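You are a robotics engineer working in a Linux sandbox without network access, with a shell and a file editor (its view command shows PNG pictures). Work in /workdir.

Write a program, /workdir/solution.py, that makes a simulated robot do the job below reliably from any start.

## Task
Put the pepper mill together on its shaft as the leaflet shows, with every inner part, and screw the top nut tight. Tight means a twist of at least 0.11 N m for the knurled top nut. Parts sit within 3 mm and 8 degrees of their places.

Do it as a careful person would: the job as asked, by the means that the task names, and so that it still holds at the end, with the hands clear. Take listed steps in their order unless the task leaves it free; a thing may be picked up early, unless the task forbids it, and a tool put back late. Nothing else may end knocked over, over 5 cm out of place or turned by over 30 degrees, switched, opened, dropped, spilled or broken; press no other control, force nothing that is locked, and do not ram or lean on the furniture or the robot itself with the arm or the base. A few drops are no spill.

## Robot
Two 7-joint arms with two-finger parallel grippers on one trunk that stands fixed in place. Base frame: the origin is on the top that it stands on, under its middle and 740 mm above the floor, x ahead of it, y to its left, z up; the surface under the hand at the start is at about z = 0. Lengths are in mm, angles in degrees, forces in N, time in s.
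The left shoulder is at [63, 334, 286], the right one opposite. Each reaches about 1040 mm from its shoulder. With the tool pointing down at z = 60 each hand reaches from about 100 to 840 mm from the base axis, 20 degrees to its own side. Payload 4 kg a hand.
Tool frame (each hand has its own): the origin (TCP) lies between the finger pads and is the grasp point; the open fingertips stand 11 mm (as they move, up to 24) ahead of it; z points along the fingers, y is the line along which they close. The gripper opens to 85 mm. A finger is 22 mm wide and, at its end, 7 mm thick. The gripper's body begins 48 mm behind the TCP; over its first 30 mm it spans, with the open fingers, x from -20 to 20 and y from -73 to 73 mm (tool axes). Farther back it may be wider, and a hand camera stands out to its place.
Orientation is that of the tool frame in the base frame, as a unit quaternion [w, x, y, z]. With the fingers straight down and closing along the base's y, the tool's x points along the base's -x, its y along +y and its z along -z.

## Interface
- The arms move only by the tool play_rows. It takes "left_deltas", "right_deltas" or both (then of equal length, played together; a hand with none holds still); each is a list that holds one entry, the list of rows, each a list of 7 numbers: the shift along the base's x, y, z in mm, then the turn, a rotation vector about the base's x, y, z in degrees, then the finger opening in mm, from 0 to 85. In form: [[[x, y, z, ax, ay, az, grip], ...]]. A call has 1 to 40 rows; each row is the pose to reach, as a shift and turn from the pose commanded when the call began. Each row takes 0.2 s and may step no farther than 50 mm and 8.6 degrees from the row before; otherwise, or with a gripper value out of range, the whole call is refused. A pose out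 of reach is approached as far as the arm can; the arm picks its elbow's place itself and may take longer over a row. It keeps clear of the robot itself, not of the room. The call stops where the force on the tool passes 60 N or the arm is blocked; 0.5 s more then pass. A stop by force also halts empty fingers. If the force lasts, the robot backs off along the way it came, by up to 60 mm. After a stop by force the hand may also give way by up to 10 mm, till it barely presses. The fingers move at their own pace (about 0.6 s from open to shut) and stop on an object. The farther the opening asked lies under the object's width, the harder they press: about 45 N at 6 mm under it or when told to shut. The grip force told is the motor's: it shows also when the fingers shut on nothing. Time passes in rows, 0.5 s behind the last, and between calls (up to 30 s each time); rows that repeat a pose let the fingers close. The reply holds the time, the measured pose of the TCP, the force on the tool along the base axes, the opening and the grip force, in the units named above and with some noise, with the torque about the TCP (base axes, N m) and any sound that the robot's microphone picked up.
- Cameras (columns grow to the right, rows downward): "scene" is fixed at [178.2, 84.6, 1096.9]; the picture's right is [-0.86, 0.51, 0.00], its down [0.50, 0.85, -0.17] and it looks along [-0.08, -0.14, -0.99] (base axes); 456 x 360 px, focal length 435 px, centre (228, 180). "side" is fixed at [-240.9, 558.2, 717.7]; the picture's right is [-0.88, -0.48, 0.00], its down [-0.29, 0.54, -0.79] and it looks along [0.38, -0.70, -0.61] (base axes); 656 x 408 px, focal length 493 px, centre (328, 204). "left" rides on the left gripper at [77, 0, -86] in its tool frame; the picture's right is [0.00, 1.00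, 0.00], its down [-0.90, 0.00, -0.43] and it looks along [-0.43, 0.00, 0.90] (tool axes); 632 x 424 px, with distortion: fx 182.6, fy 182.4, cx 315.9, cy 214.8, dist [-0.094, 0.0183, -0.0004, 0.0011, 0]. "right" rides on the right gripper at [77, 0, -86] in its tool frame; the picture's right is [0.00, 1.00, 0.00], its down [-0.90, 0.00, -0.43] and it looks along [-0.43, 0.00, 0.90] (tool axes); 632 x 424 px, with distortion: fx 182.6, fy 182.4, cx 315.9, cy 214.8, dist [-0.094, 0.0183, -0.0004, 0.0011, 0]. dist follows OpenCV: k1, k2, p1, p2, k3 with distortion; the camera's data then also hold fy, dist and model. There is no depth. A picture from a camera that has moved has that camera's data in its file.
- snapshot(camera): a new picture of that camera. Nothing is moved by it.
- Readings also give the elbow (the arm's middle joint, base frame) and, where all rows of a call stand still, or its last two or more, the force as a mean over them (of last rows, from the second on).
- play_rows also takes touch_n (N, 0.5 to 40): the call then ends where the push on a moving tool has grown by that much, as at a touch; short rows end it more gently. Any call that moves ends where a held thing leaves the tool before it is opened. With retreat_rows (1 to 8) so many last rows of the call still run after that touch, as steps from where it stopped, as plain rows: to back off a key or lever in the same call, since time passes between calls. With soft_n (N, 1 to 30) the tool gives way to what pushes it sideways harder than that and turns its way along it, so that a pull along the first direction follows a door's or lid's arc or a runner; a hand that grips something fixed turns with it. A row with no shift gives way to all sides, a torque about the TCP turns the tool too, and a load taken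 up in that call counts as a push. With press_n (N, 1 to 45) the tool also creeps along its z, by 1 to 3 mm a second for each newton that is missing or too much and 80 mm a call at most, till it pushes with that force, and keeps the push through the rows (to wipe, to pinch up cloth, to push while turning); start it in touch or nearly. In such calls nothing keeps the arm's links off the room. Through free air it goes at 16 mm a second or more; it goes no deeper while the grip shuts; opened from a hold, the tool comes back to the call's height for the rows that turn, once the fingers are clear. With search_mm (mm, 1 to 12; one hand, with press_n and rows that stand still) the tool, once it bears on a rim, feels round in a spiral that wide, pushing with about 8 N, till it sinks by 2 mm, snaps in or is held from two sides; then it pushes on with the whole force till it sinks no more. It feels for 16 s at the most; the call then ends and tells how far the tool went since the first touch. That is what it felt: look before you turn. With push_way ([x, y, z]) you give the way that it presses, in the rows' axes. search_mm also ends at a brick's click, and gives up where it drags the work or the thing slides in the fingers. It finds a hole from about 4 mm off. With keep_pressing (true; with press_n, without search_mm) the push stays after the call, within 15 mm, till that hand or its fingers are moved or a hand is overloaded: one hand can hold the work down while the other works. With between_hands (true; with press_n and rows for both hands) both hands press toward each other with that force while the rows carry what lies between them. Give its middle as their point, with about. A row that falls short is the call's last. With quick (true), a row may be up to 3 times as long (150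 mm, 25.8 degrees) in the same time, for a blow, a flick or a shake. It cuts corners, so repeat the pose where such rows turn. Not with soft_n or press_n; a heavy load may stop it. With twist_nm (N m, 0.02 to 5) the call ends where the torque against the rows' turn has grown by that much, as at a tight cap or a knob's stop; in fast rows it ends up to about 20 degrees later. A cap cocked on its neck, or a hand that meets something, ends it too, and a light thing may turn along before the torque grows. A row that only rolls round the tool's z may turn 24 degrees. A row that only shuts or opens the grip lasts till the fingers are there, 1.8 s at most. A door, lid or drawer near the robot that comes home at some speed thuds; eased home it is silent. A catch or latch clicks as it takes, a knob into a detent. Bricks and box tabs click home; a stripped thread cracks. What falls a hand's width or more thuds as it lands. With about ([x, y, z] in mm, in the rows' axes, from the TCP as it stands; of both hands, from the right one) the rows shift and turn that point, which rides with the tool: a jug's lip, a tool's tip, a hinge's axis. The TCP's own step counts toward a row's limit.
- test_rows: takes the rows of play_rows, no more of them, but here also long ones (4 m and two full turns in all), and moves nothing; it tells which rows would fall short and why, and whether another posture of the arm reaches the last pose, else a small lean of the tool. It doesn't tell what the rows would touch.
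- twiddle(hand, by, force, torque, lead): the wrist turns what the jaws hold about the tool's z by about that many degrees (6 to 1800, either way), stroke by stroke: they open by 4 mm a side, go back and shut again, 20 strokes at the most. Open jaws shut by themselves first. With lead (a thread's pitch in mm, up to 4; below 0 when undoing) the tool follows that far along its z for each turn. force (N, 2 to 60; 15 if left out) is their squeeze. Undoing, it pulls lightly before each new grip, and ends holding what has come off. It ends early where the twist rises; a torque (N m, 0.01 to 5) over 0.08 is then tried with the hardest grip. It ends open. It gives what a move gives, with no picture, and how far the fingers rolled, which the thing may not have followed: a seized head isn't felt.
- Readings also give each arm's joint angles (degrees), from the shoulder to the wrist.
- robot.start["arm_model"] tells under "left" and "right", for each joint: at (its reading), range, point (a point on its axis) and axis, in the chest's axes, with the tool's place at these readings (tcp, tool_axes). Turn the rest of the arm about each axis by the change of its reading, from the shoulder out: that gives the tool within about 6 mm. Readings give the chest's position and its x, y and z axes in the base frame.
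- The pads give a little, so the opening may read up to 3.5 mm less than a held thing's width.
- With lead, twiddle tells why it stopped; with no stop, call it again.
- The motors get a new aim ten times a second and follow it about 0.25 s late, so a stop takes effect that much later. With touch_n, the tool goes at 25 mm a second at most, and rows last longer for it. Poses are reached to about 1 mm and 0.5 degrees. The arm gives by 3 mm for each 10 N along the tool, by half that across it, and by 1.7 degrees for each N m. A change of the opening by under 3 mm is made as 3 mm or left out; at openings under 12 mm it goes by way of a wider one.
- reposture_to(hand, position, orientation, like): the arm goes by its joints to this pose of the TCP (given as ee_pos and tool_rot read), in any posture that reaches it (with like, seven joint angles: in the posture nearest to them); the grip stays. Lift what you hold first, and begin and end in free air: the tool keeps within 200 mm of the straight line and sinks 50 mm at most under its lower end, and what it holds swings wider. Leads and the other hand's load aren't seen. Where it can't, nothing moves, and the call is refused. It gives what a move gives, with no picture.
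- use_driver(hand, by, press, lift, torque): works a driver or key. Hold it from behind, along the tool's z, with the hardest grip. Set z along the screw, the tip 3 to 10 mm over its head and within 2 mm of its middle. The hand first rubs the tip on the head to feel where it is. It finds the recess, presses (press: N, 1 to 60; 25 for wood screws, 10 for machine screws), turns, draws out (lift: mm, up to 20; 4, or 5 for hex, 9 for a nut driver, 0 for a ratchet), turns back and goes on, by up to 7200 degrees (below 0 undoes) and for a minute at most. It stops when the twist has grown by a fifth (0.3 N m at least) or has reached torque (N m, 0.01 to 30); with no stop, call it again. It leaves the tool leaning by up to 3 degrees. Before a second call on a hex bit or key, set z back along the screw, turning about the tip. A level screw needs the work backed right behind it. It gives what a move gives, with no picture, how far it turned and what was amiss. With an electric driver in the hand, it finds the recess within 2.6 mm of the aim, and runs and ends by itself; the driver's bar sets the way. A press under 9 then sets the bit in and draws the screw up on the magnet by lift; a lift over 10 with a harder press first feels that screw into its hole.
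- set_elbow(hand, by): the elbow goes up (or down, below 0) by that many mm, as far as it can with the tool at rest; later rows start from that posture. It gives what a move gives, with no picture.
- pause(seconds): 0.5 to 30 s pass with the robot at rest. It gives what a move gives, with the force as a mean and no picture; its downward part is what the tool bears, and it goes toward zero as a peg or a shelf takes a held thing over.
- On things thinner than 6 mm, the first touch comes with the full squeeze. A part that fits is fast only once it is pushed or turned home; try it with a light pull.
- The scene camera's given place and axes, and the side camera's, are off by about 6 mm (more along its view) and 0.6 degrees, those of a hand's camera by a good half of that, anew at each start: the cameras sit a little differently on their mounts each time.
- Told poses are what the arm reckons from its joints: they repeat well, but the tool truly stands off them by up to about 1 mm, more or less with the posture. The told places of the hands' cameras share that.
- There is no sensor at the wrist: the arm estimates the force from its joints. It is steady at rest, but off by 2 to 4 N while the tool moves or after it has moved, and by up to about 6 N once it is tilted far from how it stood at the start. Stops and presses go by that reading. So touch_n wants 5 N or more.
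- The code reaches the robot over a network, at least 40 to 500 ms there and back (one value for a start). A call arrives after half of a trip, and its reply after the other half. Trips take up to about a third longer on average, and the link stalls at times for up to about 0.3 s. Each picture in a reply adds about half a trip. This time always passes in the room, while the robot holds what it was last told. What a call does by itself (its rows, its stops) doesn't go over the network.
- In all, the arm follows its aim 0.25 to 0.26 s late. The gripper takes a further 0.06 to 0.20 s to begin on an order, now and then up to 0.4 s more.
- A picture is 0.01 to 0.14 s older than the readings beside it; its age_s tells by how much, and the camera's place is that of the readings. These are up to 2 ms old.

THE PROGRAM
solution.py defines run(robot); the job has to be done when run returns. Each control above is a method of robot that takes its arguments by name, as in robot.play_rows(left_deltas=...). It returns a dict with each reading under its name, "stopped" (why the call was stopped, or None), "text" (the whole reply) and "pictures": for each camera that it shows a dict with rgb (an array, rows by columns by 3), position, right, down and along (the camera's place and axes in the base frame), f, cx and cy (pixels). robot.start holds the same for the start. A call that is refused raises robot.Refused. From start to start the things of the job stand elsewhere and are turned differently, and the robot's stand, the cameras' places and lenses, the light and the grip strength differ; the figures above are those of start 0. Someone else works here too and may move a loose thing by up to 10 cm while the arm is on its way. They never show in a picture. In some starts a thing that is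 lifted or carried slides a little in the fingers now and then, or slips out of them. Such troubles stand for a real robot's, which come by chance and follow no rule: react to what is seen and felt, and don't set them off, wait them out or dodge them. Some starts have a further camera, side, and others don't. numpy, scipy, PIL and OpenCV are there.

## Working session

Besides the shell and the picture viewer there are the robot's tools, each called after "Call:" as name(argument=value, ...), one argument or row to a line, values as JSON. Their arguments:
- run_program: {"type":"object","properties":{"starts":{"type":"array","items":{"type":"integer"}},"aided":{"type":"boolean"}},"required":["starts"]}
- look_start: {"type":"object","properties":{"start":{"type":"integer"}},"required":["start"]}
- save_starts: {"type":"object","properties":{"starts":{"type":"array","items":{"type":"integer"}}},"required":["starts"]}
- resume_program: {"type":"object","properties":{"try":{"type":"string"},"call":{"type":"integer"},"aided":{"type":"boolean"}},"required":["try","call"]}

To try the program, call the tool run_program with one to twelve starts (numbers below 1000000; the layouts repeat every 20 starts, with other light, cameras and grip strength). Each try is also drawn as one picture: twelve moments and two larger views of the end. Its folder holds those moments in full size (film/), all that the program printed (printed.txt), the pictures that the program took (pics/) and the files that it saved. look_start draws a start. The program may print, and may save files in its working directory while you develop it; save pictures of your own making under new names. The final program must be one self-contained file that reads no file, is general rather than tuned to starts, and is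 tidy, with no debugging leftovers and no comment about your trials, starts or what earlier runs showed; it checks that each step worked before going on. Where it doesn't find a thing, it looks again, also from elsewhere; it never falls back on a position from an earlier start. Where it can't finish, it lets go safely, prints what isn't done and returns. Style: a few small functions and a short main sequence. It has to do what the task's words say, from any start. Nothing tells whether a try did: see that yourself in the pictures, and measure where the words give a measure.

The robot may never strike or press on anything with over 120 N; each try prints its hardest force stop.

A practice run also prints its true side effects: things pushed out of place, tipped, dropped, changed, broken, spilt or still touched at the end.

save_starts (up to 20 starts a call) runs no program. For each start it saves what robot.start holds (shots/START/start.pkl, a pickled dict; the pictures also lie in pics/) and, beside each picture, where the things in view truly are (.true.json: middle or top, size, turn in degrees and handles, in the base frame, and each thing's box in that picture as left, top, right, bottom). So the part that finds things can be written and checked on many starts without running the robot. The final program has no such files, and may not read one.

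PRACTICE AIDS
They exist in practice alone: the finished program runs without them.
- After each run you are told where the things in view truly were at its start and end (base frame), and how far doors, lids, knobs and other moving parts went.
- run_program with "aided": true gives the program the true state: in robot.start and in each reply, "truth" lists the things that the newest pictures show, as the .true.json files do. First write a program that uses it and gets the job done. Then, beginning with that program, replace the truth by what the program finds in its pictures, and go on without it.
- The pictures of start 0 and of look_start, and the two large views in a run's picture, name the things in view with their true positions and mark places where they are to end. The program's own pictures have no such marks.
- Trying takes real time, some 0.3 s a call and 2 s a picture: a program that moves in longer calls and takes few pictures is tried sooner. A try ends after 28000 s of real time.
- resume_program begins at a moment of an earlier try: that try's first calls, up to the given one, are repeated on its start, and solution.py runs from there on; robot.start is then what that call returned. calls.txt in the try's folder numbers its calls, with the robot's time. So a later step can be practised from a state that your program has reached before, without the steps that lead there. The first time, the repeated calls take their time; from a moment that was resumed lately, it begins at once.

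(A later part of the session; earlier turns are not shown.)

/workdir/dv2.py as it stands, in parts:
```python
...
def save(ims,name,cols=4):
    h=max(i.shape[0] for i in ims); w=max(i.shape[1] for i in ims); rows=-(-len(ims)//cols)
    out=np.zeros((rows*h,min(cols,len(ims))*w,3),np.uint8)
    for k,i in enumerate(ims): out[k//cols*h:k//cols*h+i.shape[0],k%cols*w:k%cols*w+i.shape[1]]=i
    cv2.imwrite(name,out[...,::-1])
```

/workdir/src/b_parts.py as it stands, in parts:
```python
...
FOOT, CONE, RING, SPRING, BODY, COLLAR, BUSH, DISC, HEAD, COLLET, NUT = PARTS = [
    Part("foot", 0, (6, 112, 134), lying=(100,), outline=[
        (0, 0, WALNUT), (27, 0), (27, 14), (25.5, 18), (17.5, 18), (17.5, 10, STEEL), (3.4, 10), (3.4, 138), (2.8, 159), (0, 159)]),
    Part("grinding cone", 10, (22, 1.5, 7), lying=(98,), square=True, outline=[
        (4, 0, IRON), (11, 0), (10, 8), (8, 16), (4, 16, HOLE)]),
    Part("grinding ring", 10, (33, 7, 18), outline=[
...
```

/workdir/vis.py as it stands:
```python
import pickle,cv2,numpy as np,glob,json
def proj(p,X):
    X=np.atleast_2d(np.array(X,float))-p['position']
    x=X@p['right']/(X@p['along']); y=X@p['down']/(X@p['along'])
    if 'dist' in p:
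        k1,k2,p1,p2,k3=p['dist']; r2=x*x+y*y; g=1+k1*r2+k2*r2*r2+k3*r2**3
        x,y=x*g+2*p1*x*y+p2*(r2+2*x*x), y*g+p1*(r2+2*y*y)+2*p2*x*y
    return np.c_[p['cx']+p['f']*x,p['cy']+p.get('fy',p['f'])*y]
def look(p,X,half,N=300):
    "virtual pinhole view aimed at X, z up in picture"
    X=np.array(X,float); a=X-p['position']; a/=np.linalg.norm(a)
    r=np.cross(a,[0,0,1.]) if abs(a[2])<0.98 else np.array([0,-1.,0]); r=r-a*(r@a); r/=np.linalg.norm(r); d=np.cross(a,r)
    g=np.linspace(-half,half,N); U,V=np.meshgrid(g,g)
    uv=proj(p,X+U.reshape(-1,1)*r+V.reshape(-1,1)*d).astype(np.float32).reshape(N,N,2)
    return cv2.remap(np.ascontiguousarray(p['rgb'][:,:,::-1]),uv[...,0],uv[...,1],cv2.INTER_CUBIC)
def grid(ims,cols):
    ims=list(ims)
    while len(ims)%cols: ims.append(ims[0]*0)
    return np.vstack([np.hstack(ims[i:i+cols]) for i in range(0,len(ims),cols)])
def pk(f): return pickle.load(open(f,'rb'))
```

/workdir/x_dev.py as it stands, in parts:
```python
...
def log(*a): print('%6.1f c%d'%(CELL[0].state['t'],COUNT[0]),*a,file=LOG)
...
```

Call:
run_program(
  starts=[15,1,7,9],
  aided=true,
)

```text
start 15: the program ran to its end; ended at 903 s after 335 calls; force stops 0; side effects: none; picture: runs/020_start15/film.png
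truly, at the start (base frame, mm): pepper mill foot middle [211.0, 62.0, 80.0], turned -105.0 degrees; grinding cone middle [272.0, -1.0, 8.0], turned 10.0 degrees; grinding ring middle [310.0, -244.0, 9.0], turned -118.0 degrees; mill spring middle [292.0, -36.0, 9.0], turned -7.0 degrees; mill body middle [140.0, -93.0, 46.0], turned -92.0 degrees; maple collar middle [29.0, 101.0, 5.0], turned -178.0 degrees; guide bush middle [204.0, -118.0, 9.0], turned 81.0 degrees; drive disc middle [75.0, 42.0, 5.0], turned 12.0 degrees; mill head middle [175.0, 302.0, 20.0], turned -44.0 degrees; brass collet middle [-14.0, -161.0, 4.0], turned 65.0 degrees; knurled top nut middle [162.0, -224.0, 9.0], turned 23.0 degrees; leaflet middle [480.0, 141.0, 133.0], turned -84.0 degrees
truly, at the end (base frame, mm): pepper mill foot middle [211.0, 63.0, 80.0], turned -115.0 degrees; grinding cone middle [211.0, 63.0, 18.0], turned -25.0 degrees; grinding ring middle [211.0, 63.0, 19.0], turned -41.0 degrees; mill spring middle [245.0, -15.0, 7.0], turned -150.0 degrees; mill body middle [140.0, -93.0, 46.0], turned -92.0 degrees; maple collar middle [29.0, 101.0, 5.0], turned -178.0 degrees; guide bush middle [204.0, -118.0, 9.0], turned 81.0 degrees; drive disc middle [75.0, 42.0, 5.0], turned 12.0 degrees; mill head middle [175.0, 302.0, 20.0], turned -44.0 degrees; brass collet middle [-14.0, -161.0, 4.0], turned 65.0 degrees; knurled top nut middle [162.0, -224.0, 9.0], turned 23.0 degrees; walnut spindle middle [260.0, 605.0, 57.0], turned 90.0 degrees; walnut spindle middle [260.0, 655.0, 57.0], turned 90.0 degrees; walnut spindle middle [260.0, 555.0, 57.0], turned 90.0 degrees; walnut spindle middle [260.0, 705.0, 57.0], turned 90.0 degrees; padauk handle middle [210.0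, -690.0, 40.0], turned 90.0 degrees
Trouble: the spring is not between the fingers
Trouble: the spring lies where no hand can take it
Trouble: the spring lies where no hand can take it
Not done: fitting the spring, fitting the body, fitting the collar, fitting the guide bush, fitting the drive disc, fitting the head, fitting the collet, screwing the top nut tight

start 1: the program ran to its end; ended at 689 s after 291 calls; force stops 0; side effects: none; picture: runs/020_start1/film.png
truly, at the start (base frame, mm): pepper mill foot middle [136.0, -156.0, 80.0], turned -70.0 degrees; grinding cone middle [40.0, 152.0, 8.0], turned -141.0 degrees; grinding ring middle [155.0, 21.0, 9.0], turned 18.0 degrees; mill spring middle [238.0, 249.0, 9.0], turned 76.0 degrees; mill body middle [118.0, -48.0, 46.0], turned -168.0 degrees; maple collar middle [241.0, -102.0, 5.0], turned -126.0 degrees; guide bush middle [136.0, -253.0, 9.0], turned 28.0 degrees; drive disc middle [317.0, 220.0, 5.0], turned 111.0 degrees; mill head middle [225.0, 60.0, 20.0], turned -101.0 degrees; brass collet middle [126.0, 102.0, 4.0], turned 82.0 degrees; knurled top nut middle [254.0, -229.0, 9.0], turned 105.0 degrees; leaflet middle [485.0, 58.0, 133.0], turned -88.0 degrees; blackwood handle middle [300.0, -690.0, 40.0], turned 90.0 degrees
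truly, at the end (base frame, mm): pepper mill foot middle [137.0, -157.0, 80.0], turned -71.0 degrees; grinding cone middle [137.0, -157.0, 18.0], turned -163.0 degrees; grinding ring middle [137.0, -157.0, 19.0], turned -120.0 degrees; mill spring middle [-47.0, -217.0, 7.0], turned 63.0 degrees; mill body middle [118.0, -48.0, 46.0], turned -168.0 degrees; maple collar middle [241.0, -102.0, 5.0], turned -126.0 degrees; guide bush middle [136.0, -253.0, 9.0], turned 28.0 degrees; drive disc middle [317.0, 220.0, 5.0], turned 111.0 degrees; mill head middle [238.0, 12.0, 20.0], turned -100.0 degrees; brass collet middle [126.0, 102.0, 4.0], turned 82.0 degrees; knurled top nut middle [254.0, -229.0, 9.0], turned 105.0 degrees; walnut spindle middle [260.0, 655.0, 57.0], turned 90.0 degrees; walnut spindle middle [260.0, 605.0, 57.0], turned 90.0 degrees; walnut spindle middle [260.0, 705.0, 57.0], turned 90.0 degrees; walnut spindle middle [260.0, 555.0, 57.0], turned 90.0 degrees; padauk handle middle [210.0, -690.0, 40.0], turned 90.0 degrees
Trouble: the grinding ring slipped out of the fingers
Trouble: the spring is gone from its place
Trouble: the spring is not between the fingers
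Trouble: the spring slipped out of the fingers
Trouble: the spring lies where no hand can take it
Trouble: the spring lies where no hand can take it
Trouble: the spring lies where no hand can take it
Trouble: the spring lies where no hand can take it
Trouble: the spring lies where no hand can take it
Trouble: the spring lies where no hand can take it
Trouble: the spring lies where no hand can take it
Trouble: the spring lies where no hand can take it
Trouble: the spring lies where no hand can take it
Trouble: the spring lies where no hand can take it
Trouble: the spring lies where no hand can take it
Trouble: the spring lies where no hand can take it
Trouble: the spring lies where no hand can take it
Not done: fitting the spring, fitting the body, fitting the collar, fitting the guide bush, fitting the drive disc, fitting the head, fitting the collet, screwing the top nut tight

start 7: the program ran to its end; ended at 782 s after 362 calls; force stops 0; side effects: none; picture: runs/020_start7/film.png
truly, at the start (base frame, mm): pepper mill foot middle [206.0, 136.0, 80.0], turned 86.0 degrees; grinding cone middle [274.0, -219.0, 8.0], turned -146.0 degrees; grinding ring middle [290.0, -362.0, 9.0], turned -167.0 degrees; mill spring middle [313.0, 156.0, 9.0], turned 141.0 degrees; mill body middle [238.0, -155.0, 46.0], turned 20.0 degrees; maple collar middle [330.0, -133.0, 5.0], turned -84.0 degrees; guide bush middle [70.0, -175.0, 9.0], turned 154.0 degrees; drive disc middle [128.0, 199.0, 5.0], turned -31.0 degrees; mill head middle [196.0, 250.0, 20.0], turned 93.0 degrees; brass collet middle [281.0, -432.0, 4.0], turned -12.0 degrees; knurled top nut middle [148.0, -22.0, 9.0], turned 57.0 degrees; leaflet middle [488.0, -80.0, 133.0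], turned -86.0 degrees
truly, at the end (base frame, mm): pepper mill foot middle [206.0, 137.0, 80.0], turned 131.0 degrees; grinding cone middle [206.0, 137.0, 18.0], turned -135.0 degrees; grinding ring middle [206.0, 137.0, 19.0], turned 176.0 degrees; mill spring middle [205.0, 138.0, 35.0], turned 168.0 degrees; mill body middle [205.0, 137.0, 64.0], turned -18.0 degrees; maple collar middle [206.0, 137.0, 99.0], turned -134.0 degrees; guide bush middle [205.0, 137.0, 110.0], turned 160.0 degrees; drive disc middle [206.0, 137.0, 123.0], turned -143.0 degrees; mill head middle [206.0, 137.0, 124.0], turned 107.0 degrees; brass collet middle [341.0, -170.0, 4.0], turned 99.0 degrees; knurled top nut middle [148.0, -22.0, 9.0], turned 57.0 degrees; walnut spindle middle [260.0, 605.0, 57.0], turned 90.0 degrees; walnut spindle middle [260.0, 555.0, 57.0], turned 90.0 degrees; acorn finial middle [70.0, 545.0, 12.0], turned 90.0 degrees; padauk handle middle [210.0, -790.0, 40.0], turned 90.0 degrees; walnut spindle middle [260.0, 455.0, 57.0], turned 90.0 degrees
Trouble: the collet slipped out of the fingers
Trouble: the collet lies where no hand can take it
Trouble: the collet lies where no hand can take it
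Trouble: the collet lies where no hand can take it
Trouble: the collet lies where no hand can take it
Trouble: the collet lies where no hand can take it
Trouble: the collet lies where no hand can take it
Trouble: the collet lies where no hand can take it
Trouble: the collet lies where no hand can take it
Trouble: the collet lies where no hand can take it
Trouble: the collet lies where no hand can take it
Trouble: the collet lies where no hand can take it
Trouble: the collet lies where no hand can take it
Trouble: the collet lies where no hand can take it
Trouble: the collet lies where no hand can take it
Trouble: the collet lies where no hand can take it
Trouble: the collet lies where no hand can take it
Trouble: the collet lies where no hand can take it
Trouble: the collet lies where no hand can take it
Trouble: the collet lies where no hand can take it
Trouble: the collet lies where no hand can take it
Trouble: the collet lies where no hand can take it
Trouble: the collet lies where no hand can take it
Not done: fitting the collet, screwing the top nut tight

start 9: the program ran to its end; ended at 1098 s after 455 calls; force stops 0; side effects: none; picture: runs/020_start9/film.png
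truly, at the start (base frame, mm): pepper mill foot middle [104.0, -8.0, 80.0], turned 133.0 degrees; grinding cone middle [285.0, 57.0, 8.0], turned -68.0 degrees; grinding ring middle [0.0, 130.0, 9.0], turned -124.0 degrees; mill spring middle [228.0, 54.0, 9.0], turned -19.0 degrees; mill body middle [235.0, -57.0, 46.0], turned 36.0 degrees; maple collar middle [309.0, 254.0, 5.0], turned -36.0 degrees; guide bush middle [256.0, -175.0, 9.0], turned -2.0 degrees; drive disc middle [210.0, 434.0, 5.0], turned 146.0 degrees; mill head middle [201.0, 309.0, 20.0], turned -132.0 degrees; brass collet middle [37.0, -174.0, 4.0], turned 179.0 degrees; knurled top nut middle [81.0, -163.0, 9.0], turned 101.0 degrees; leaflet middle [497.0, 45.0, 133.0], turned -90.0 degrees
truly, at the end (base frame, mm): pepper mill foot middle [154.0, 22.0, 80.0], turned 135.0 degrees; grinding cone middle [154.0, 22.0, 18.0], turned -138.0 degrees; grinding ring middle [154.0, 22.0, 19.0], turned 68.0 degrees; mill spring middle [154.0, 22.0, 35.0], turned -50.0 degrees; mill body middle [155.0, 22.0, 64.0], turned 36.0 degrees; maple collar middle [155.0, 22.0, 99.0], turned -5.0 degrees; guide bush middle [155.0, 21.0, 109.0], turned 44.0 degrees; mill head middle [155.0, 22.0, 124.0], turned -95.0 degrees; brass collet middle [155.0, 22.0, 148.0], turned -116.0 degrees; knurled top nut middle [154.0, 22.0, 161.0], turned 53.0 degrees; walnut spindle middle [260.0, 605.0, 57.0], turned 90.0 degrees; walnut spindle middle [260.0, 555.0, 57.0], turned 90.0 degrees; padauk handle middle [210.0, -690.0, 40.0], turned 90.0 degrees; acorn finial middle [140.0, 645.0, 12.0], turned 90.0 degrees; acorn finial middle [70.0, 645.0, 12.0], turned 90.0 degrees; acorn finial middle [70.0, 590.0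, 12.0], turned 90.0 degrees
Trouble: the head is gone from its place
The mill is together and its top nut is tight.
```

```bash
cd /workdir; cut -c1-230 runs/020_start9/log.txt | grep -v reposture
```

```text
 104.2 c40 mount [-1.65, -0.96, 3.32, 0.08, 0.02, -0.2] 6
 104.2 c40 mount [3.61, -1.58, -5.6, 0.29, -0.24, 0.07] 6
 104.2 c40 surveyed {'body': [0.3, -0.4], 'head': [1.0, -0.0], 'foot': [-0.3, -0.3], 'collar': [0.9, -0.9], 'bush': [-0.1, 0.4], 'ring': [1.7, 0.3], 'disc': [1.0, -0.7], 'cone': [0.9, 0.5], 'collet': [0.1, -0.4], 'spring': [0.0, -
 104.2 c40 take foot right score 16 lean 15 at [103.7  -8.3   0. ] tilt 0 -> put
 127.8 c43   follow foot moved [-0.2 -0.3] err [-0.5 -0.6] q 3.27
 129.8 c45   follow foot moved [0. 0.] err [-0.5 -0.6] unseen
 139.4 c51   grasp 6 reads 6.0 38.9 True
 141.3 c52   taken; offset [-0.7  0.  -0.4]
 149.0 c55   > play_rows ['stopped in row 18 (right hand): the force on the tool changed by as much as was asked']
 153.1 c57 put down foot [155.6  14.5   0. ]
 153.1 c57 take cone right score 12 lean 0 at [285.9  57.5   0. ] tilt 0 -> fit
 159.7 c61   follow cone moved [-0.8 -0.2] err [0.1 0.3] q 2.88
 162.5 c63   follow cone moved [0.2 0.1] err [0.3 0.4] q 2.68
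 172.1 c69   grasp 22 reads 21.9 38.4 True
 174.7 c70   taken; offset [-0.3  0.  -0.2]
 178.2 c73   follow foot moved [-1.3  0.5] err [-0.7 -0.1] q 3.03
 178.2 c73   in hand: slid -0.8 true-believed [-0.3  0.4  0.3] [cone true [182.   0. 202.] z194 tilt 0 yaw -98]
 184.1 c76   > play_rows ['stopped in row 11 (right hand): the force on the tool changed by as much as was asked']
 184.1 c76   sink cone [  0.6   0.1 137.6] [-1.1  0.   0.6] False
 190.1 c78   sink cone [ 0.1 -0.2 90. ] [-0.9 -0.7 -0.1] True
 190.1 c78   square True turned 20
 197.1 c83   follow foot moved [ 0.4 -0.2] err [-0.3 -0.2] q 2.73
 197.1 c83   seen cone 14.0 seat 10
 197.1 c83 checked cone [cone true [155.  15.  18.] z10 tilt 0 yaw -120] [foot true [155.  15.  80.] z0 tilt 0 yaw 151]
 197.1 c83 take ring right score 15 lean 15 at [  1.7 130.3   0. ] tilt 0 -> put
 203.3 c86   follow ring moved [-2.  -0.5] err [-0.3 -0.2] q 3.31
 205.9 c88   follow ring moved [0.  0.1] err [-0.3 -0.1] q 2.87
 211.6 c91   grasp 33 reads 33.7 39.3 True
 214.3 c92   taken; offset [0.3 0.  0.3]
 232.3 c96   > play_rows ['stopped in row 17 (right hand): the force on the tool changed by as much as was asked']
 236.7 c98 put down ring [260.  15.   0.]
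 236.7 c98 take ring right score 12 lean 0 at [260.  15.   0.] tilt 0 -> fit
 240.2 c101   follow ring moved [ 0.8 -0.2] err [-0.2  0.8] q 3.19
 242.8 c103   follow ring moved [-0.3 -0.3] err [-0.5  0.4] q 2.67
 249.7 c107   grasp 33 reads 33.7 32.3 True
 252.2 c108   taken; offset [-0.1  0.  -0.4]
 256.6 c111   follow foot moved [-0.3  0.4] err [-0.6  0.1] q 2.70
 256.6 c111   in hand: slid 1.1 true-believed [ 1.7  0.1 -0.5] [ring true [128.  22. 202.] z193 tilt 0 yaw 71]
 266.0 c114   sink ring [ 0.4  0.2 83.3] [-0.1 -0.6 -2.4] True
 272.6 c119   follow foot moved [-1.2  0.4] err [-0.8  0.6] q 3.11
 272.6 c119   seen ring 10.0 seat 10
 272.6 c119 checked ring [ring true [154.  15.  19.] z10 tilt 0 yaw 83] [foot true [154.  15.  80.] z0 tilt 0 yaw 152]
 272.6 c119 take spring right score 11 lean 0 at [228.   53.3   0. ] tilt 0 -> fit
 277.3 c122   follow spring moved [-1.5  0.6] err [-1.5 -0.1] q 2.51
 279.9 c124   follow spring moved [ 0.7 -0.4] err [-0.8 -0.5] q 2.62
 285.7 c127   grasp 13 reads 13.6 27.2 True
 288.2 c128   taken; offset [-0.1  0.  -0.2]
 291.2 c131   follow foot moved [-0.5 -0.2] err [-1.3  0.4] q 3.08
 291.2 c131   in hand: slid 0.2 true-believed [ 0.9 -0.7  0.3] [spring true [128.  31. 203.] z194 tilt 0 yaw -19]
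 301.9 c135   sink spring [-0.3  0.  83.2] [ 0.6  0.2 -1.8] True
 308.3 c140   follow foot moved [0.3 0. ] err [-1.   0.4] q 3.03
 308.3 c140   seen spring 26.0 seat 26
 308.3 c140 checked spring [spring true [154.  16.  35.] z26 tilt 0 yaw -35] [foot true [154.  15.  80.] z0 tilt 0 yaw 152]
 308.3 c140 take body right score 11 lean 0 at [235.3 -57.4   0. ] tilt 0 -> fit
 313.4 c143   follow body moved [-0.5  0.3] err [-0.2 -0.1] q 2.49
 315.6 c145   follow body moved [-0.1  0.1] err [-0.3  0. ] q 2.17
 321.2 c148   grasp 33 reads 33.7 39.1 True
 323.2 c149   taken; offset [-0.1  0.  -0.1]
 327.2 c152   follow foot moved [-0.1  0.3] err [-1.1  0.7] q 2.99
 327.2 c152   in hand: slid -0.1 true-believed [ 0.4 -0.3 -0.2] [body true [133.  37. 240.] z194 tilt 0 yaw 50]
 343.1 c157   > play_rows ['stopped in row 11 (right hand): the force on the tool changed by as much as was asked']
 343.1 c157   sink body [-0.5  0.2 18.2] [ 0.2 -1.8  0.8] True
 350.8 c162   follow foot moved [-0.8 -0.5] err [-1.9  0.2] q 2.40
 361.4 c164   > play_rows ['stopped in row 39 (right hand): the force on the tool changed by as much as was asked']
 366.9 c167   > play_rows ['stopped in row 3 (right hand): the force on the tool changed by as much as was asked']
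 368.0 c168   felt body 18.8 seat 18
 368.0 c168 checked body [body true [153.  16.  64.] z18 tilt 0 yaw 50 old] [foot true [154.  15.  80.] z0 tilt 0 yaw 152 old]
 368.0 c168 take collar right score 12 lean 0 at [309.9 253.1   0. ] tilt 0 -> fit
 376.6 c173   follow collar moved [-1.8  0.5] err [-0.9 -0.4] q 3.88
 379.4 c175   follow collar moved [0.1 0.1] err [-0.8 -0.2] q 3.06
 388.9 c181   grasp 51 reads 51.2 39.1 True
 391.8 c182   taken; offset [ 0.1  0.  -0.1]
 396.0 c185   follow foot moved [0.5 0.4] err [-1.4 -0.3] q 2.37
 396.0 c185   in hand: slid 0.0 true-believed [ 0.3 -0.1 -0.6] [collar true [123.  24. 200.] z194 tilt 0 yaw 9]
 408.7 c191   > play_rows ['stopped in row 25 (right hand): the force on the tool changed by as much as was asked']
 408.7 c191   sink collar [-0.3  0.  94.2] [-0.2  0.1 -1.5] True
 415.1 c196   follow foot moved [ 0.2 -0.3] err [-1.2 -0.7] q 2.80
 421.9 c198   > play_rows ['stopped in row 20 (right hand): the force on the tool changed by as much as was asked']
 427.5 c201   > play_rows ['stopped in row 3 (right hand): the force on the tool changed by as much as was asked']
 428.7 c202   felt collar 95.0 seat 94
 428.7 c202 checked collar [collar true [153.  16.  99.] z94 tilt 0 yaw 8 old] [foot true [154.  16.  80.] z0 tilt 0 yaw 152 old]
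 428.7 c202 take bush left score 14 lean 0 at [ 255.9 -174.6    0. ] tilt 0 -> fit
 448.7 c208   follow bush moved [ 1.1 -0.2] err [1.  0.1] q 3.62
 451.4 c210   follow bush moved [0.  0.4] err [1.  0.6] q 3.64
 460.9 c216   grasp 32 reads 32.8 39.5 True
 463.4 c217   taken; offset [-0.1  0.  -0.5]
 467.8 c220   follow foot moved [1.6 0.7] err [0.3 0. ] q 2.53
 467.8 c220   in hand: slid 0.8 true-believed [ 1.1  0.2 -1. ] [bush true [173.  36. 203.] z194 tilt 0 yaw 58]
 477.2 c224   > play_rows ['stopped in row 21 (left hand): the force on the tool changed by as much as was asked']
 477.2 c224   sink bush [  0.7  -0.1 107.8] [-1.2  0.7  3.4] True
 483.4 c229   follow foot moved [0.3 0. ] err [0.7 0. ] q 2.92
 489.5 c231   > play_rows ['stopped in row 17 (left hand): the force on the tool changed by as much as was asked']
 495.1 c234   > play_rows ['stopped in row 4 (left hand): the force on the tool changed by as much as was asked']
 496.2 c235   felt bush 101.4 seat 101.5
 496.2 c235 checked bush [bush true [154.  16. 117.] z108 tilt 0 yaw 57 old] [foot true [154.  16.  80.] z0 tilt 0 yaw 152 old]
 496.2 c235 take disc right score 22 lean 30 at [211.  433.3   0. ] tilt 0 -> put
 522.8 c242   follow disc moved [-2.2  0.2] err [-1.2 -0.5] q 3.01
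 525.4 c244   follow disc moved [0.2 0. ] err [-1.  -0.5] q 3.26
 535.1 c250   grasp 30 reads 29.2 35.3 True
 538.0 c251   taken; offset [-0.3  0.  -0.6]
 548.0 c254   > play_rows ['stopped in row 19 (right hand): the force on the tool changed by as much as was asked']
 552.6 c256 put down disc [246.2   0.4   0. ]
 552.6 c256 take disc right score 12 lean 0 at [246.2   0.4   0. ] tilt 0 -> fit
 556.7 c259   follow disc moved [-1.  -0.8] err [-0.8 -0.4] q 3.19
 559.3 c261   follow disc moved [0.6 0.3] err [-0.2 -0.1] q 3.22
 569.0 c267   grasp 30 reads 29.9 38.8 True
 571.9 c268   taken; offset [-0.3  0.   0.2]
 574.9 c271   follow foot moved [-1.7 -0.9] err [-1.   0.1] q 2.97
 574.9 c271   in hand: slid 0.2 true-believed [ 0.   0.2 -0.7] [disc true [176.  -5. 199.] z194 tilt 0 yaw 176]
 584.8 c277   > play_rows ['stopped in row 11 (right hand): the force on the tool changed by as much as was asked']
 584.8 c277   sink disc [  0.7  -0.1 137.3] [-1.9 -2.2 -1.6] False
 590.6 c280   > play_rows ['stopped in row 3 (right hand): the force on the tool changed by as much as was asked']
 590.6 c280   sink disc [ -0.4   0.7 117.6] [-2.   0.  -1.3] True
 590.6 c280   square True turned 40
 596.8 c285   follow foot moved [-0.5  1.7] err [-0.5 -0.2] q 2.66
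 602.4 c287   > play_rows ['stopped in row 14 (right hand): the force on the tool changed by as much as was asked']
 608.0 c290   > play_rows ['stopped in row 3 (right hand): the force on the tool changed by as much as was asked']
 609.0 c291   felt disc 118.4 seat 118
 609.0 c291 checked disc [disc true [153.  17. 123.] z118 tilt 0 yaw 136 old] [foot true [153.  17.  80.] z0 tilt 0 yaw 142 old]
 609.0 c291 take head right score 12 lean 0 at [202. 309.   0.] tilt 0 -> fit
 617.5 c296   follow head moved [-2.  -0.8] err [-1.  -0.8] q 3.12
 620.1 c298 TROUBLE in follow : the head is gone from its place
 620.1 c298 search ['head'] [200.  308.2   0. ]
 625.8 c303 found [('head', 0, '[head true [226. 262.  20.] z0 tilt 0 yaw -132]')]
 625.8 c303 take head right score 11 lean 0 at [224.5 262.1   0. ] tilt 0 -> fit
 629.5 c306   follow head moved [ 0.  -0.5] err [-1.5 -0.4] q 3.16
 632.1 c308   follow head moved [0.6 0.7] err [-0.8  0.3] q 3.08
 637.9 c311   grasp 52 reads 53.2 39.4 True
 640.4 c312   taken; offset [0. 0. 0.]
 644.4 c315   follow foot moved [-0.2  1.3] err [-1.  0.] q 2.89
 644.4 c315   in hand: slid -0.3 true-believed [-0.2  0.1  0.6] [head true [178.   1. 214.] z194 tilt 0 yaw -88]
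 652.7 c318   > play_rows ['stopped in row 22 (right hand): the force on the tool changed by as much as was asked']
 652.7 c318   sink head [  0.6   0.2 104.4] [ 0.3 -2.7 -1.7] True
 658.9 c323   follow foot moved [ 1.5 -1.1] err [ 0.5 -1. ] q 2.73
 664.9 c325   > play_rows ['stopped in row 17 (right hand): the force on the tool changed by as much as was asked']
 670.3 c328   > play_rows ['stopped in row 3 (right hand): the force on the tool changed by as much as was asked']
 671.4 c329   felt head 104.5 seat 104
 671.4 c329 checked head [head true [153.  17. 124.] z104 tilt 0 yaw -88 old] [foot true [153.  17.  80.] z0 tilt 0 yaw 142 old]
 671.4 c329 take collet left score 18 lean 15 at [  37.1 -174.4    0. ] tilt 0 -> put
 695.1 c336   follow collet moved [1.1 0. ] err [ 1.2 -0.4] q 3.48
 697.7 c338   follow collet moved [-0.4  0.3] err [ 0.8 -0.1] q 3.14
 707.4 c344   grasp 21 reads 21.9 33.1 True
 710.3 c345   taken; offset [-0.1  0.   0.1]
 719.3 c348   > play_rows ['stopped in row 18 (left hand): the force on the tool changed by as much as was asked']
 723.9 c350 put down collet [245.   -0.1   0. ]
 723.9 c350 take collet left score 11 lean 0 at [245.   -0.1   0. ] tilt 0 -> fit
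 727.2 c353   follow collet moved [ 0.8 -1.1] err [ 1.8 -0.2] q 3.25
 729.8 c355   follow collet moved [-0.4  0.6] err [1.4 0.4] q 2.79
 735.6 c358   grasp 21 reads 21.9 31.7 True
 738.1 c359   taken; offset [-0.2  0.   0.2]
 741.5 c362   follow foot moved [0.9 1. ] err [ 1.3 -1. ] q 2.75
 741.5 c362   in hand: slid 1.1 true-believed [ 0.7  0.2 -1.3] [collet true [161.  44. 198.] z194 tilt 0 yaw -121]
 750.9 c368   > play_rows ['stopped in row 9 (left hand): the force on the tool changed by as much as was asked']
 750.9 c368   sink collet [ -0.3   0.2 142.9] [0.6 1.8 2.4] True
 757.1 c373   follow foot moved [0.5 0.1] err [1.8 0.1] q 2.66
 761.2 c375   > play_rows ['stopped in row 7 (left hand): the force on the tool changed by as much as was asked']
 766.9 c378   > play_rows ['stopped in row 4 (left hand): the force on the tool changed by as much as was asked']
 767.9 c379   felt collet 144.2 seat 144
 767.9 c379 checked collet [collet true [154.  17. 148.] z144 tilt 0 yaw -120 old] [foot true [153.  17.  80.] z0 tilt 0 yaw 142 old]
 767.9 c379 take nut left score 14 lean 0 at [  80.7 -163.5    0. ] tilt 0 -> fit
 777.6 c384   follow nut moved [ 3.9 -0.5] err [ 3.5 -1. ] q 2.18
 780.1 c386   follow nut moved [-0.2  0. ] err [ 3.3 -1. ] q 2.02
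 786.0 c389   grasp 21 reads 20.7 39.2 True
 788.6 c390   taken; offset [0.4 0.  0.1]
 795.2 c393   follow foot moved [ 0.2 -0.4] err [ 1.  -0.4] q 2.73
 795.2 c393   in hand: slid 4.4 true-believed [ 3.5  0.  -4.8] [nut true [148.  43. 203.] z194 tilt 0 yaw -124]
 804.0 c399   > play_rows ['stopped in row 5 (left hand): the force on the tool changed by as much as was asked']
 804.0 c399   sink nut [  0.2  -0.3 154.8] [ 1.2 -0.1  2.9] True
 816.0 c403   grasp 21 reads 20.7 39.0 True
 827.9 c407   grasp 21 reads 20.7 39.6 True
 859.9 c414   follow foot moved [-0.1  4.4] err [ 0.9 -0.9] q 2.53
 863.0 c416   follow foot moved [-0.3  0.7] err [ 0.6 -0.3] q 2.58
 868.8 c419   grasp 54.0 reads 54.1 38.7 True
 876.6 c422   follow foot moved [-0.8  0.3] err [-0.3  0. ] q 2.49
 885.9 c428   grasp 21 reads 20.7 39.6 True
 959.0 c434   > twiddle ['fingers rolled: 1030.0', 'strokes: 6']
1020.9 c436   > twiddle ['fingers rolled: 730.0', 'strokes: 5']
1046.3 c438   > twiddle ['fingers rolled: 95.0', 'strokes: 3', 'stopped: the twist at the wrist rose to the torque asked for']
1063.0 c443   > twiddle ['fingers rolled: 2.0', 'strokes: 2', 'stopped: the twist at the wrist rose to the torque asked for']
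1067.6 c446   > play_rows ['stopped in row 6 (right hand): the force on the tool changed by as much as was asked']
1068.7 c447   felt nut 152.0 seat 152
1097.9 c454 tight True
1097.9 c454 END cpu 40
1097.9 c455 [foot true [154.  22.  80.] z0 tilt 0 yaw 135]
1097.9 c455 [cone true [154.  22.  18.] z10 tilt 0 yaw -138]
1097.9 c455 [ring true [154.  22.  19.] z10 tilt 0 yaw 68]
1097.9 c455 [spring true [154.  22.  35.] z26 tilt 0 yaw -50]
1097.9 c455 [body true [155.  22.  64.] z18 tilt 0 yaw 36]
1097.9 c455 [collar true [155.  22.  99.] z94 tilt 0 yaw -5]
1097.9 c455 [bush true [155.  21. 109.] z101 tilt 0 yaw 44]
1097.9 c455 [disc true [154.  22. 123.] z118 tilt 0 yaw 135 old]
1097.9 c455 [head true [155.  22. 124.] z104 tilt 0 yaw -95]
1097.9 c455 [collet true [155.  22. 148.] z144 tilt 0 yaw -116]
1097.9 c455 [nut true [154.  22. 161.] z152 tilt 0 yaw 53]
```

View /workdir/runs/020_start9/film.png

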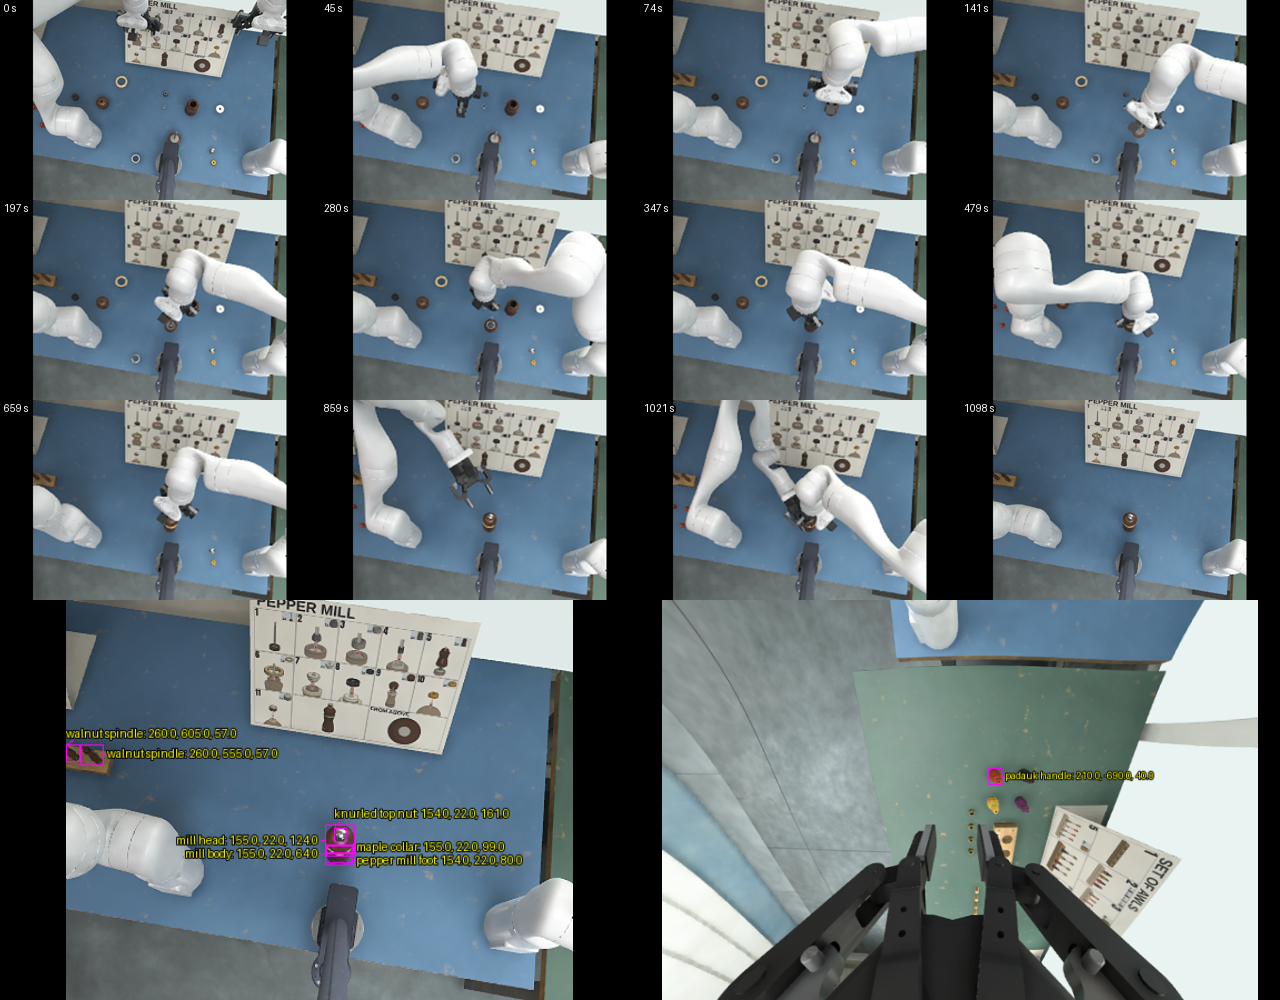

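```bash
cd /workdir; cat > lg.sh <<'EOF'
# sh lg.sh run start [from] [to]
awk -v a=${3:-0} -v b=${4:-99999} '$1+0>=a && $1+0<=b' runs/$1_start$2/log.txt | grep -v "reposture\|changed by as much" | cut -c1-${W:-200} | uniq -f2
EOF
sh lg.sh 020 15 250 520; echo; sh lg.sh 020 1 150 660; echo; sh lg.sh 020 7 690 780
```

```text
 258.8 c108   grasp 13 reads 5.8 0.1 False
 258.8 c108 TROUBLE in take : the spring is not between the fingers
 258.8 c108 search ['spring'] [290.5 -37.2   0. ]
 293.9 c121 examine spring [339.7  49.7  18. ] tilt 180 -> (array([339.7,  49.7,   9. ]), 180, 0) q -0.01 [spring true [340.  50.   9.] z0 tilt 0 yaw -11]
 293.9 c121 found [('spring', 180, '[spring true [340.  50.   9.] z0 tilt 0 yaw -11]')]
 293.9 c121 take spring right score 24 lean 30 at [339.7  49.7  18. ] tilt 180 -> put
 304.6 c125   follow spring moved [-0.9  0.3] err [-1.1  0. ] q 2.54
 307.6 c127   follow spring moved [0. 0.] err [-1.1  0. ] unseen
 314.0 c130   grasp 13 reads 13.3 25.0 True
 317.0 c131   taken; offset [-0.2  0.  -0.5]
 335.4 c137 put down spring [245.1 -15.6   0. ]
 335.4 c137 search ['spring'] [245.1 -15.6   0. ]
 373.9 c149 examine spring [247.7 -24.4   6.5] tilt 90 -> (array([243.3, -16.4,   6.5]), 90, -60) q 2.26 [spring true [244. -16.   7.] z-2 tilt 90 yaw 30]
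 373.9 c149 found [('spring', 90, '[spring true [244. -16.   7.] z-2 tilt 90 yaw 30]')]
 373.9 c149 take spring left score 27 lean 30 at [238.8  -8.7   6.5] tilt 90 -> put
 394.9 c155   follow spring moved [-0.3  0.2] err [-1.  -0.2] q 2.07
 398.2 c157   follow spring moved [0. 0.] err [-1.  -0.2] unseen
 409.1 c163   grasp 13 reads 13.7 27.3 True
 412.1 c164   taken; offset [ 0.4  0.  -0.1]
 435.8 c170 put down spring [260.  -60.9   0. ]
 435.8 c170 search ['spring'] [260.  -60.9   0. ]
 467.2 c181 examine spring [259.3 -61.8   0. ] tilt 0 -> (array([259.9, -61.5,   9. ]), 180, 0) q 0.39 [spring true [261. -61.   9.] z0 tilt 0 yaw -66]
 467.2 c181 found [('spring', 180, '[spring true [261. -61.   9.] z0 tilt 0 yaw -66]')]
 467.2 c181 take spring left score 23 lean 30 at [259.9 -61.5  18. ] tilt 180 -> put
 475.7 c185   follow spring moved [-0.8  0. ] err [-1.9 -0.5] q 2.41
 479.0 c187   follow spring moved [0. 0.] err [-1.9 -0.5] unseen
 489.9 c193   grasp 13 reads 13.7 24.8 True
 493.0 c194   taken; offset [0.1 0.  0.1]
 512.5 c200 put down spring [245.  -60.2   0. ]
 512.5 c200 search ['spring'] [245.  -60.2   0. ]

 161.2 c58 put down cone [245.6 -15.3   0. ]
 161.2 c58 take cone left score 14 lean 0 at [245.6 -15.3   0. ] tilt 0 -> fit
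 174.9 c62   follow cone moved [1.3 0.3] err [1.9 0. ] q 2.61
 177.6 c64   follow cone moved [-0.2 -0.1] err [ 1.7 -0.1] q 2.39
 186.6 c70   grasp 22 reads 21.6 36.0 True
 189.0 c71   taken; offset [-0.4  0.  -0.6]
 192.3 c74   follow foot moved [0.5 0. ] err [ 1.7 -0.5] q 2.88
 192.3 c74   in hand: slid 1.5 true-believed [ 1.4 -0.5 -1.7] [cone true [ 138. -128.  202.] z194 tilt 1 yaw -142]
 199.3 c78   sink cone [ -0.1  -0.5 136. ] [0.3 0.4 0.2] False
 204.8 c80   sink cone [ 0.3 -0.3 88.3] [ 0.4 -0.4  0.2] True
 204.8 c80   square True turned 20
 211.5 c85   follow foot moved [1.2 0. ] err [ 0.9 -0.5] q 2.82
 211.5 c85   seen cone 18.0 seat 10
 211.5 c85 checked cone [cone true [ 138. -157.   18.] z10 tilt 0 yaw -160] [foot true [ 138. -156.   80.] z0 tilt 0 yaw -71]
 211.5 c85 take ring left score 12 lean 0 at [156.   21.3   0. ] tilt 0 -> fit
 218.6 c88   follow ring moved [0.8 0. ] err [1.8 0.3] q 3.15
 221.0 c90   follow ring moved [-0.4 -0.6] err [ 1.4 -0.3] q 2.58
 230.0 c96   grasp 33 reads 34.0 30.5 True
 231.9 c97   sound ['heard: thud']
 231.9 c97 TROUBLE in take : the grinding ring slipped out of the fingers
 231.9 c97 search ['grinding ring'] [155.7  21.2   0. ]
 256.2 c110 examine ring [157.7  21.4   0. ] tilt 0 -> (array([157. ,  21.4,   9. ]), 0, 0) q -0.73 [ring true [156.  22.   9.] z0 tilt 0 yaw 2]
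 256.2 c110 found [('ring', 0, '[ring true [156.  22.   9.] z0 tilt 0 yaw 2]')]
 256.2 c110 take ring left score 11 lean 0 at [157.   21.4   0. ] tilt 0 -> fit
 261.4 c114   follow ring moved [0.8 0.3] err [ 1.8 -0.3] q 3.21
 263.8 c116   follow ring moved [-0.4 -0.4] err [ 1.4 -0.7] q 2.52
 269.2 c119   grasp 33 reads 33.6 36.1 True
 271.6 c120   taken; offset [0.1 0.  0.4]
 277.7 c123   follow foot moved [0.2 0.3] err [ 0.8 -0.5] q 2.74
 277.7 c123   in hand: slid -0.3 true-believed [-0.9 -0.3 -0.1] [ring true [ 131. -127.  204.] z194 tilt 0 yaw -118]
 290.4 c129   sink ring [ 0.3  0.7 83.4] [-0.5 -0.8 -0.3] True
 296.7 c134   follow foot moved [-0.4 -0.4] err [1.3 0.2] q 2.85
 296.7 c134   seen ring 10.0 seat 10
 296.7 c134 checked ring [ring true [ 137. -157.   19.] z10 tilt 0 yaw -120] [foot true [ 137. -157.   80.] z0 tilt 0 yaw -71]
 296.7 c134 take spring right score 14 lean 0 at [240.1 248.5   0. ] tilt 0 -> put
 315.9 c138   follow spring moved [-1.3  0.7] err [0.7 0.3] q 2.38
 318.3 c140   follow spring moved [ 0.2 -0.3] err [ 1. -0.] q 2.72
 327.3 c146   grasp 13 reads 13.1 26.3 True
 329.7 c147   taken; offset [-0.2  0.   0.3]
 340.4 c152 put down spring [245.3 -14.6   0. ]
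 340.4 c152 take spring left score 14 lean 0 at [245.3 -14.6   0. ] tilt 0 -> fit
 354.1 c156 TROUBLE in follow : the spring is gone from its place
 354.1 c156 search ['spring'] [245.3 -14.6   0. ]
 373.9 c167 examine spring [293.8 -59.8   0. ] tilt 0 -> (array([296.1, -60.4,   9. ]), 0, 0) q 1.35 [spring true [292. -60.   7.] z-1 tilt 90 yaw 108]
 373.9 c167 found [('spring', 0, '[spring true [292. -60.   7.] z-1 tilt 90 yaw 108]')]
 373.9 c167 take spring left score 11 lean 0 at [296.1 -60.4   0. ] tilt 0 -> fit
 379.4 c171   follow spring moved [-3.1  0.3] err [ 0.9 -0.1] q 1.37
 381.9 c173   follow spring moved [1.9 0.7] err [2.8 0.6] q 1.57
 390.9 c179   grasp 13 reads 5.5 0.6 False
 390.9 c179 TROUBLE in take : the spring is not between the fingers
 390.9 c179 search ['spring'] [294.8 -59.4   0. ]
 418.8 c192 examine spring [298.1 -54.4   6.5] tilt 90 -> (array([291.6, -61.7,   6.5]), 90, 48) q 2.24 [spring true [291. -61.   7.] z-2 tilt 90 yaw 137]
 418.8 c192 found [('spring', 90, '[spring true [291. -61.   7.] z-2 tilt 90 yaw 137]')]
 418.8 c192 take spring left score 24 lean 30 at [285.6 -68.4   6.5] tilt 90 -> put
 425.7 c196   follow spring moved [0.  0.2] err [ 0.6 -0.5] q 2.33
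 428.3 c198   follow spring moved [0. 0.] err [ 0.6 -0.5] unseen
 437.4 c204   grasp 13 reads 13.1 29.3 True
 440.3 c205   taken; offset [0.3 0.  0.1]
 457.7 c210 put down spring [199.9  89.6   0. ]
 457.7 c210 search ['spring'] [199.9  89.6   0. ]
 503.4 c223 examine spring [201.7  89.4   0. ] tilt 0 -> (array([199.9,  89.2,   9. ]), 180, 0) q 0.33 [spring true [200.  90.   9.] z0 tilt 180 yaw 60]
 503.4 c223 found [('spring', 180, '[spring true [200.  90.   9.] z0 tilt 180 yaw 60]')]
 503.4 c223 take spring right score 24 lean 30 at [199.9  89.2  18. ] tilt 180 -> put
 512.5 c227   follow spring moved [-0.3  0.5] err [-0.4 -0.3] q 2.50
 515.0 c229   follow spring moved [0. 0.] err [-0.4 -0.3] unseen
 520.2 c232   grasp 13 reads 13.6 28.1 True
 523.0 c233   taken; offset [ 0.  0. -0.]
 524.2 c234   sound ['heard: thud']
 524.2 c234 TROUBLE in put_down : the spring slipped out of the fingers
 524.2 c234 search ['spring'] [293.4  51.    0. ]
 549.0 c245 examine spring [ 355.9 -114.3    0. ] tilt 0 -> None q -0.03 [spring true [ -47. -217.    7.] z-3 tilt 89 yaw 63]
 579.4 c255 examine spring [ 135.3 -239.6    6.5] tilt 90 -> None q -0.18 [spring true [ -47. -217.    7.] z-3 tilt 89 yaw 63]
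 604.6 c265 examine spring [198.2 442.2   6.5] tilt 90 -> None q 0.35 [spring true [ -47. -217.    7.] z-3 tilt 89 yaw 63]
 604.6 c265 examine spring [-11.6  57.9   0. ] tilt 0 -> None q 0.35 [spring true [ -47. -217.    7.] z-3 tilt 89 yaw 63]
 625.8 c277 examine spring [ 76.9 541.8   6.5] tilt 90 -> None q -0.14 [spring true [ -47. -217.    7.] z-3 tilt 89 yaw 63]

 697.7 c337   follow collet moved [-0.3 -0.2] err [-0.7  1.3] q 3.10
 700.6 c339   follow collet moved [ 0.1 -1.7] err [-0.6 -0.4] q 3.00
 710.5 c345   grasp 21 reads 22.1 31.5 True
 713.4 c346   taken; offset [-0.3  0.   0.2]
 716.5 c347   sound ['heard: thud']
 716.5 c347 TROUBLE in put_down : the collet slipped out of the fingers
 716.5 c347 search ['collet'] [ 333.4 -144.5    0. ]
 741.7 c358 examine collet [ 339.9 -169.3    0. ] tilt 0 -> (array([ 340.6, -169.9,    4. ]), 180, 0) q 0.67 [collet true [ 341. -170.    4.] z0 tilt 0 yaw 99]
 741.7 c358 found [('collet', 180, '[collet true [ 341. -170.    4.] z0 tilt 0 yaw 99]')]
 741.7 c358 TROUBLE in advance : the collet lies where no hand can take it
```

```bash
cd /workdir; ls runs/018_start15 runs/018_start12 | head -70; cat x3.py | tail -30
```

```text
runs/018_start12:
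0029_hi_foot.pkl
0032_lo_foot.pkl
0042_grip_foot.pkl
0045_lift_foot.pkl
0065_view0_foot.pkl
0067_view-25_foot.pkl
0070_view25_foot.pkl
0102_hi_grinding-cone.pkl
0105_lo_grinding-cone.pkl
0115_grip_grinding-cone.pkl
0119_lift_grinding-cone.pkl
0139_view0_grinding-cone.pkl
0142_view30_grinding-cone.pkl
0144_view55_grinding-cone.pkl
0179_hi_grinding-ring.pkl
0183_lo_grinding-ring.pkl
0193_grip_grinding-ring.pkl
0196_lift_grinding-ring.pkl
0215_view0_grinding-ring.pkl
0217_view30_grinding-ring.pkl
0220_view55_grinding-ring.pkl
0252_hi_spring.pkl
0255_lo_spring.pkl
0265_grip_spring.pkl
0269_lift_spring.pkl
0286_view0_spring.pkl
0289_view30_spring.pkl
0291_view55_spring.pkl
0337_hi_body.pkl
0340_lo_body.pkl
0347_grip_body.pkl
0350_lift_body.pkl
0371_view0_body.pkl
0373_view30_body.pkl
0376_view55_body.pkl
0395_lost_body.pkl
0397_lost_body.pkl
calls.txt
film
film.png
pics
printed.txt
solution.py

runs/018_start15:
0029_hi_top-nut.pkl
0033_lo_top-nut.pkl
0044_grip_top-nut.pkl
0048_lift_top-nut.pkl
0069_view0_top-nut.pkl
0072_view30_top-nut.pkl
0075_view55_top-nut.pkl
0112_hi_collet.pkl
0117_lo_collet.pkl
0125_grip_collet.pkl
0129_lift_collet.pkl
0150_view0_collet.pkl
0153_view30_collet.pkl
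0155_view55_collet.pkl
0207_hi_head.pkl
0211_lo_head.pkl
0222_grip_head.pkl
0226_lift_head.pkl
0250_view0_head.pkl
0253_view30_head.pkl
0256_view55_head.pkl
0299_hi_drive-disc.pkl
0303_lo_drive-disc.pkl
0309_grip_drive-disc.pkl
    arm.go(way); arm.move(way.path[3],way.turn); arm.reach(way.path[-1]-12*UP,way.turn,step=3,touch_n=6)
    print('   put',(tool(arm)@arm.load.place).origin); arm.load=None
    arm.move(opening=2*part.radius+12 if part is not FOOT else 25,hold=4); arm.move(way.path[0],way.turn); update(arm,'put_'+part.name); show(cell,part)

def run(robot):
    cell=Cell(robot); cell.leaflet=true_leaflet(robot.start['truth'])
    for p,t in true_places(cell).items(): cell.places[p]=p.resting(t['centre'])
    for a in cell.arms: a.move(np.array([min(a.tcp[0],380),a.tcp[1],max(a.tcp[2],340)]))
    for a in sorted(cell.arms,key=lambda a:-a.side*a.tcp[1]): a.park()
    for part in PARTS[::-1] if robot.start['left_ee_pos'][1]>130 else PARTS:
      for attempt in range(2):
        try:
            G=sorted([g for lean in (0,15,30,45) for g in grips(cell,part,cell.places[part],cell.arms,part.bands[0],lean)],key=lambda g:g.way.score)
            g=G[0]; place=cell.places[part]; A=pick(cell,g); B=A.other; C=np.array([330,0,290.]); mid=(9 if part is FOOT else part.height/2)
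            def pose(tilt):
                R=Rotation.from_euler('ZY',[90*A.side,tilt],degrees=True); T=Place(C-R.apply(mid*UP),R)@A.load.place.inverse(); return T
            T=pose(0); q,ok=A.chain.solve(T.origin[None],T.turn.as_matrix()[None]); A.travel(q[0])
            R=attitude(90*B.side,80); d=max(55,1.1*part.height if part is not FOOT else 70); P=C+[0,d*B.side,0]-R.apply(CAMERA)
            q,ok=B.chain.solve((P+[0,60*B.side,0])[None],R.as_matrix()[None]); B.travel(q[0]); B.move(P,R,hold=2)
            for tilt in (0,30,55) if part is not FOOT else (0,-25,25):
                T=pose(tilt); A.move(T.origin,T.turn,hold=2); B.load=None; snap(B,f'view{tilt}_{part.name}')
                pickle.dump((T@A.load.place,),open(f'pose{tilt}_{part.name.replace(" ","-")}.pk','wb')) if 0 else None
            T=pose(0); A.move(T.origin,T.turn); B.move(P+[0,70*B.side,0],R); B.park()
            A.travel(g.way.first); A.move(g.way.path[2],g.way.turn); A.reach(g.way.path[-1]-[0,0,2],g.way.turn,step=4,touch_n=6); A.load=None; A.move(opening=g.width+16,hold=3)
            A.move(g.way.path[2],g.way.turn); A.move(g.way.path[0],g.way.turn); cell.places[part]=place; break
        except Trouble as e:
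            print('TROUBLE',part.name,e)
            for a in cell.arms:
                if not a.parked: a.load=None; a.move(np.r_[a.tcp[:2],max(a.tcp[2],TRAVEL_Z)],opening=85,hold=5); snap(a,'lost_'+part.name)
            if 'moved' not in str(e): break
```

```bash
cd /workdir; cat > t.py <<'EOF'
from dv2 import *
ims=[]
for part in (CONE,RING,COLLAR,BUSH,DISC,COLLET,NUT):
    n=part.name.replace(' ','-')
    for tag in ('lo','view0','view30','view55'):
        f=sorted(glob.glob(f'runs/018_start1*/*_{tag}_{n}.pkl'))
        if not f: ims.append(np.zeros((230,230,3),np.uint8)); continue
        p=pk(f[-1]); t=[t for t in p['truth'] if t['name'].split()[-1]==part.name.split()[-1]]
        X=np.array(t[0]['centre']) if t else np.array([330,0,290.])
        im=zoom(p,X,part.radius*1.25+3,230)[...,::-1]; ims.append(np.uint8(255*(im/255.)**0.6))
o=[ims[i*4+j] for j in range(4) for i in range(7)]
save(o,'v/a.png',7)
EOF
python3 t.py
```

```text
(no output)
```

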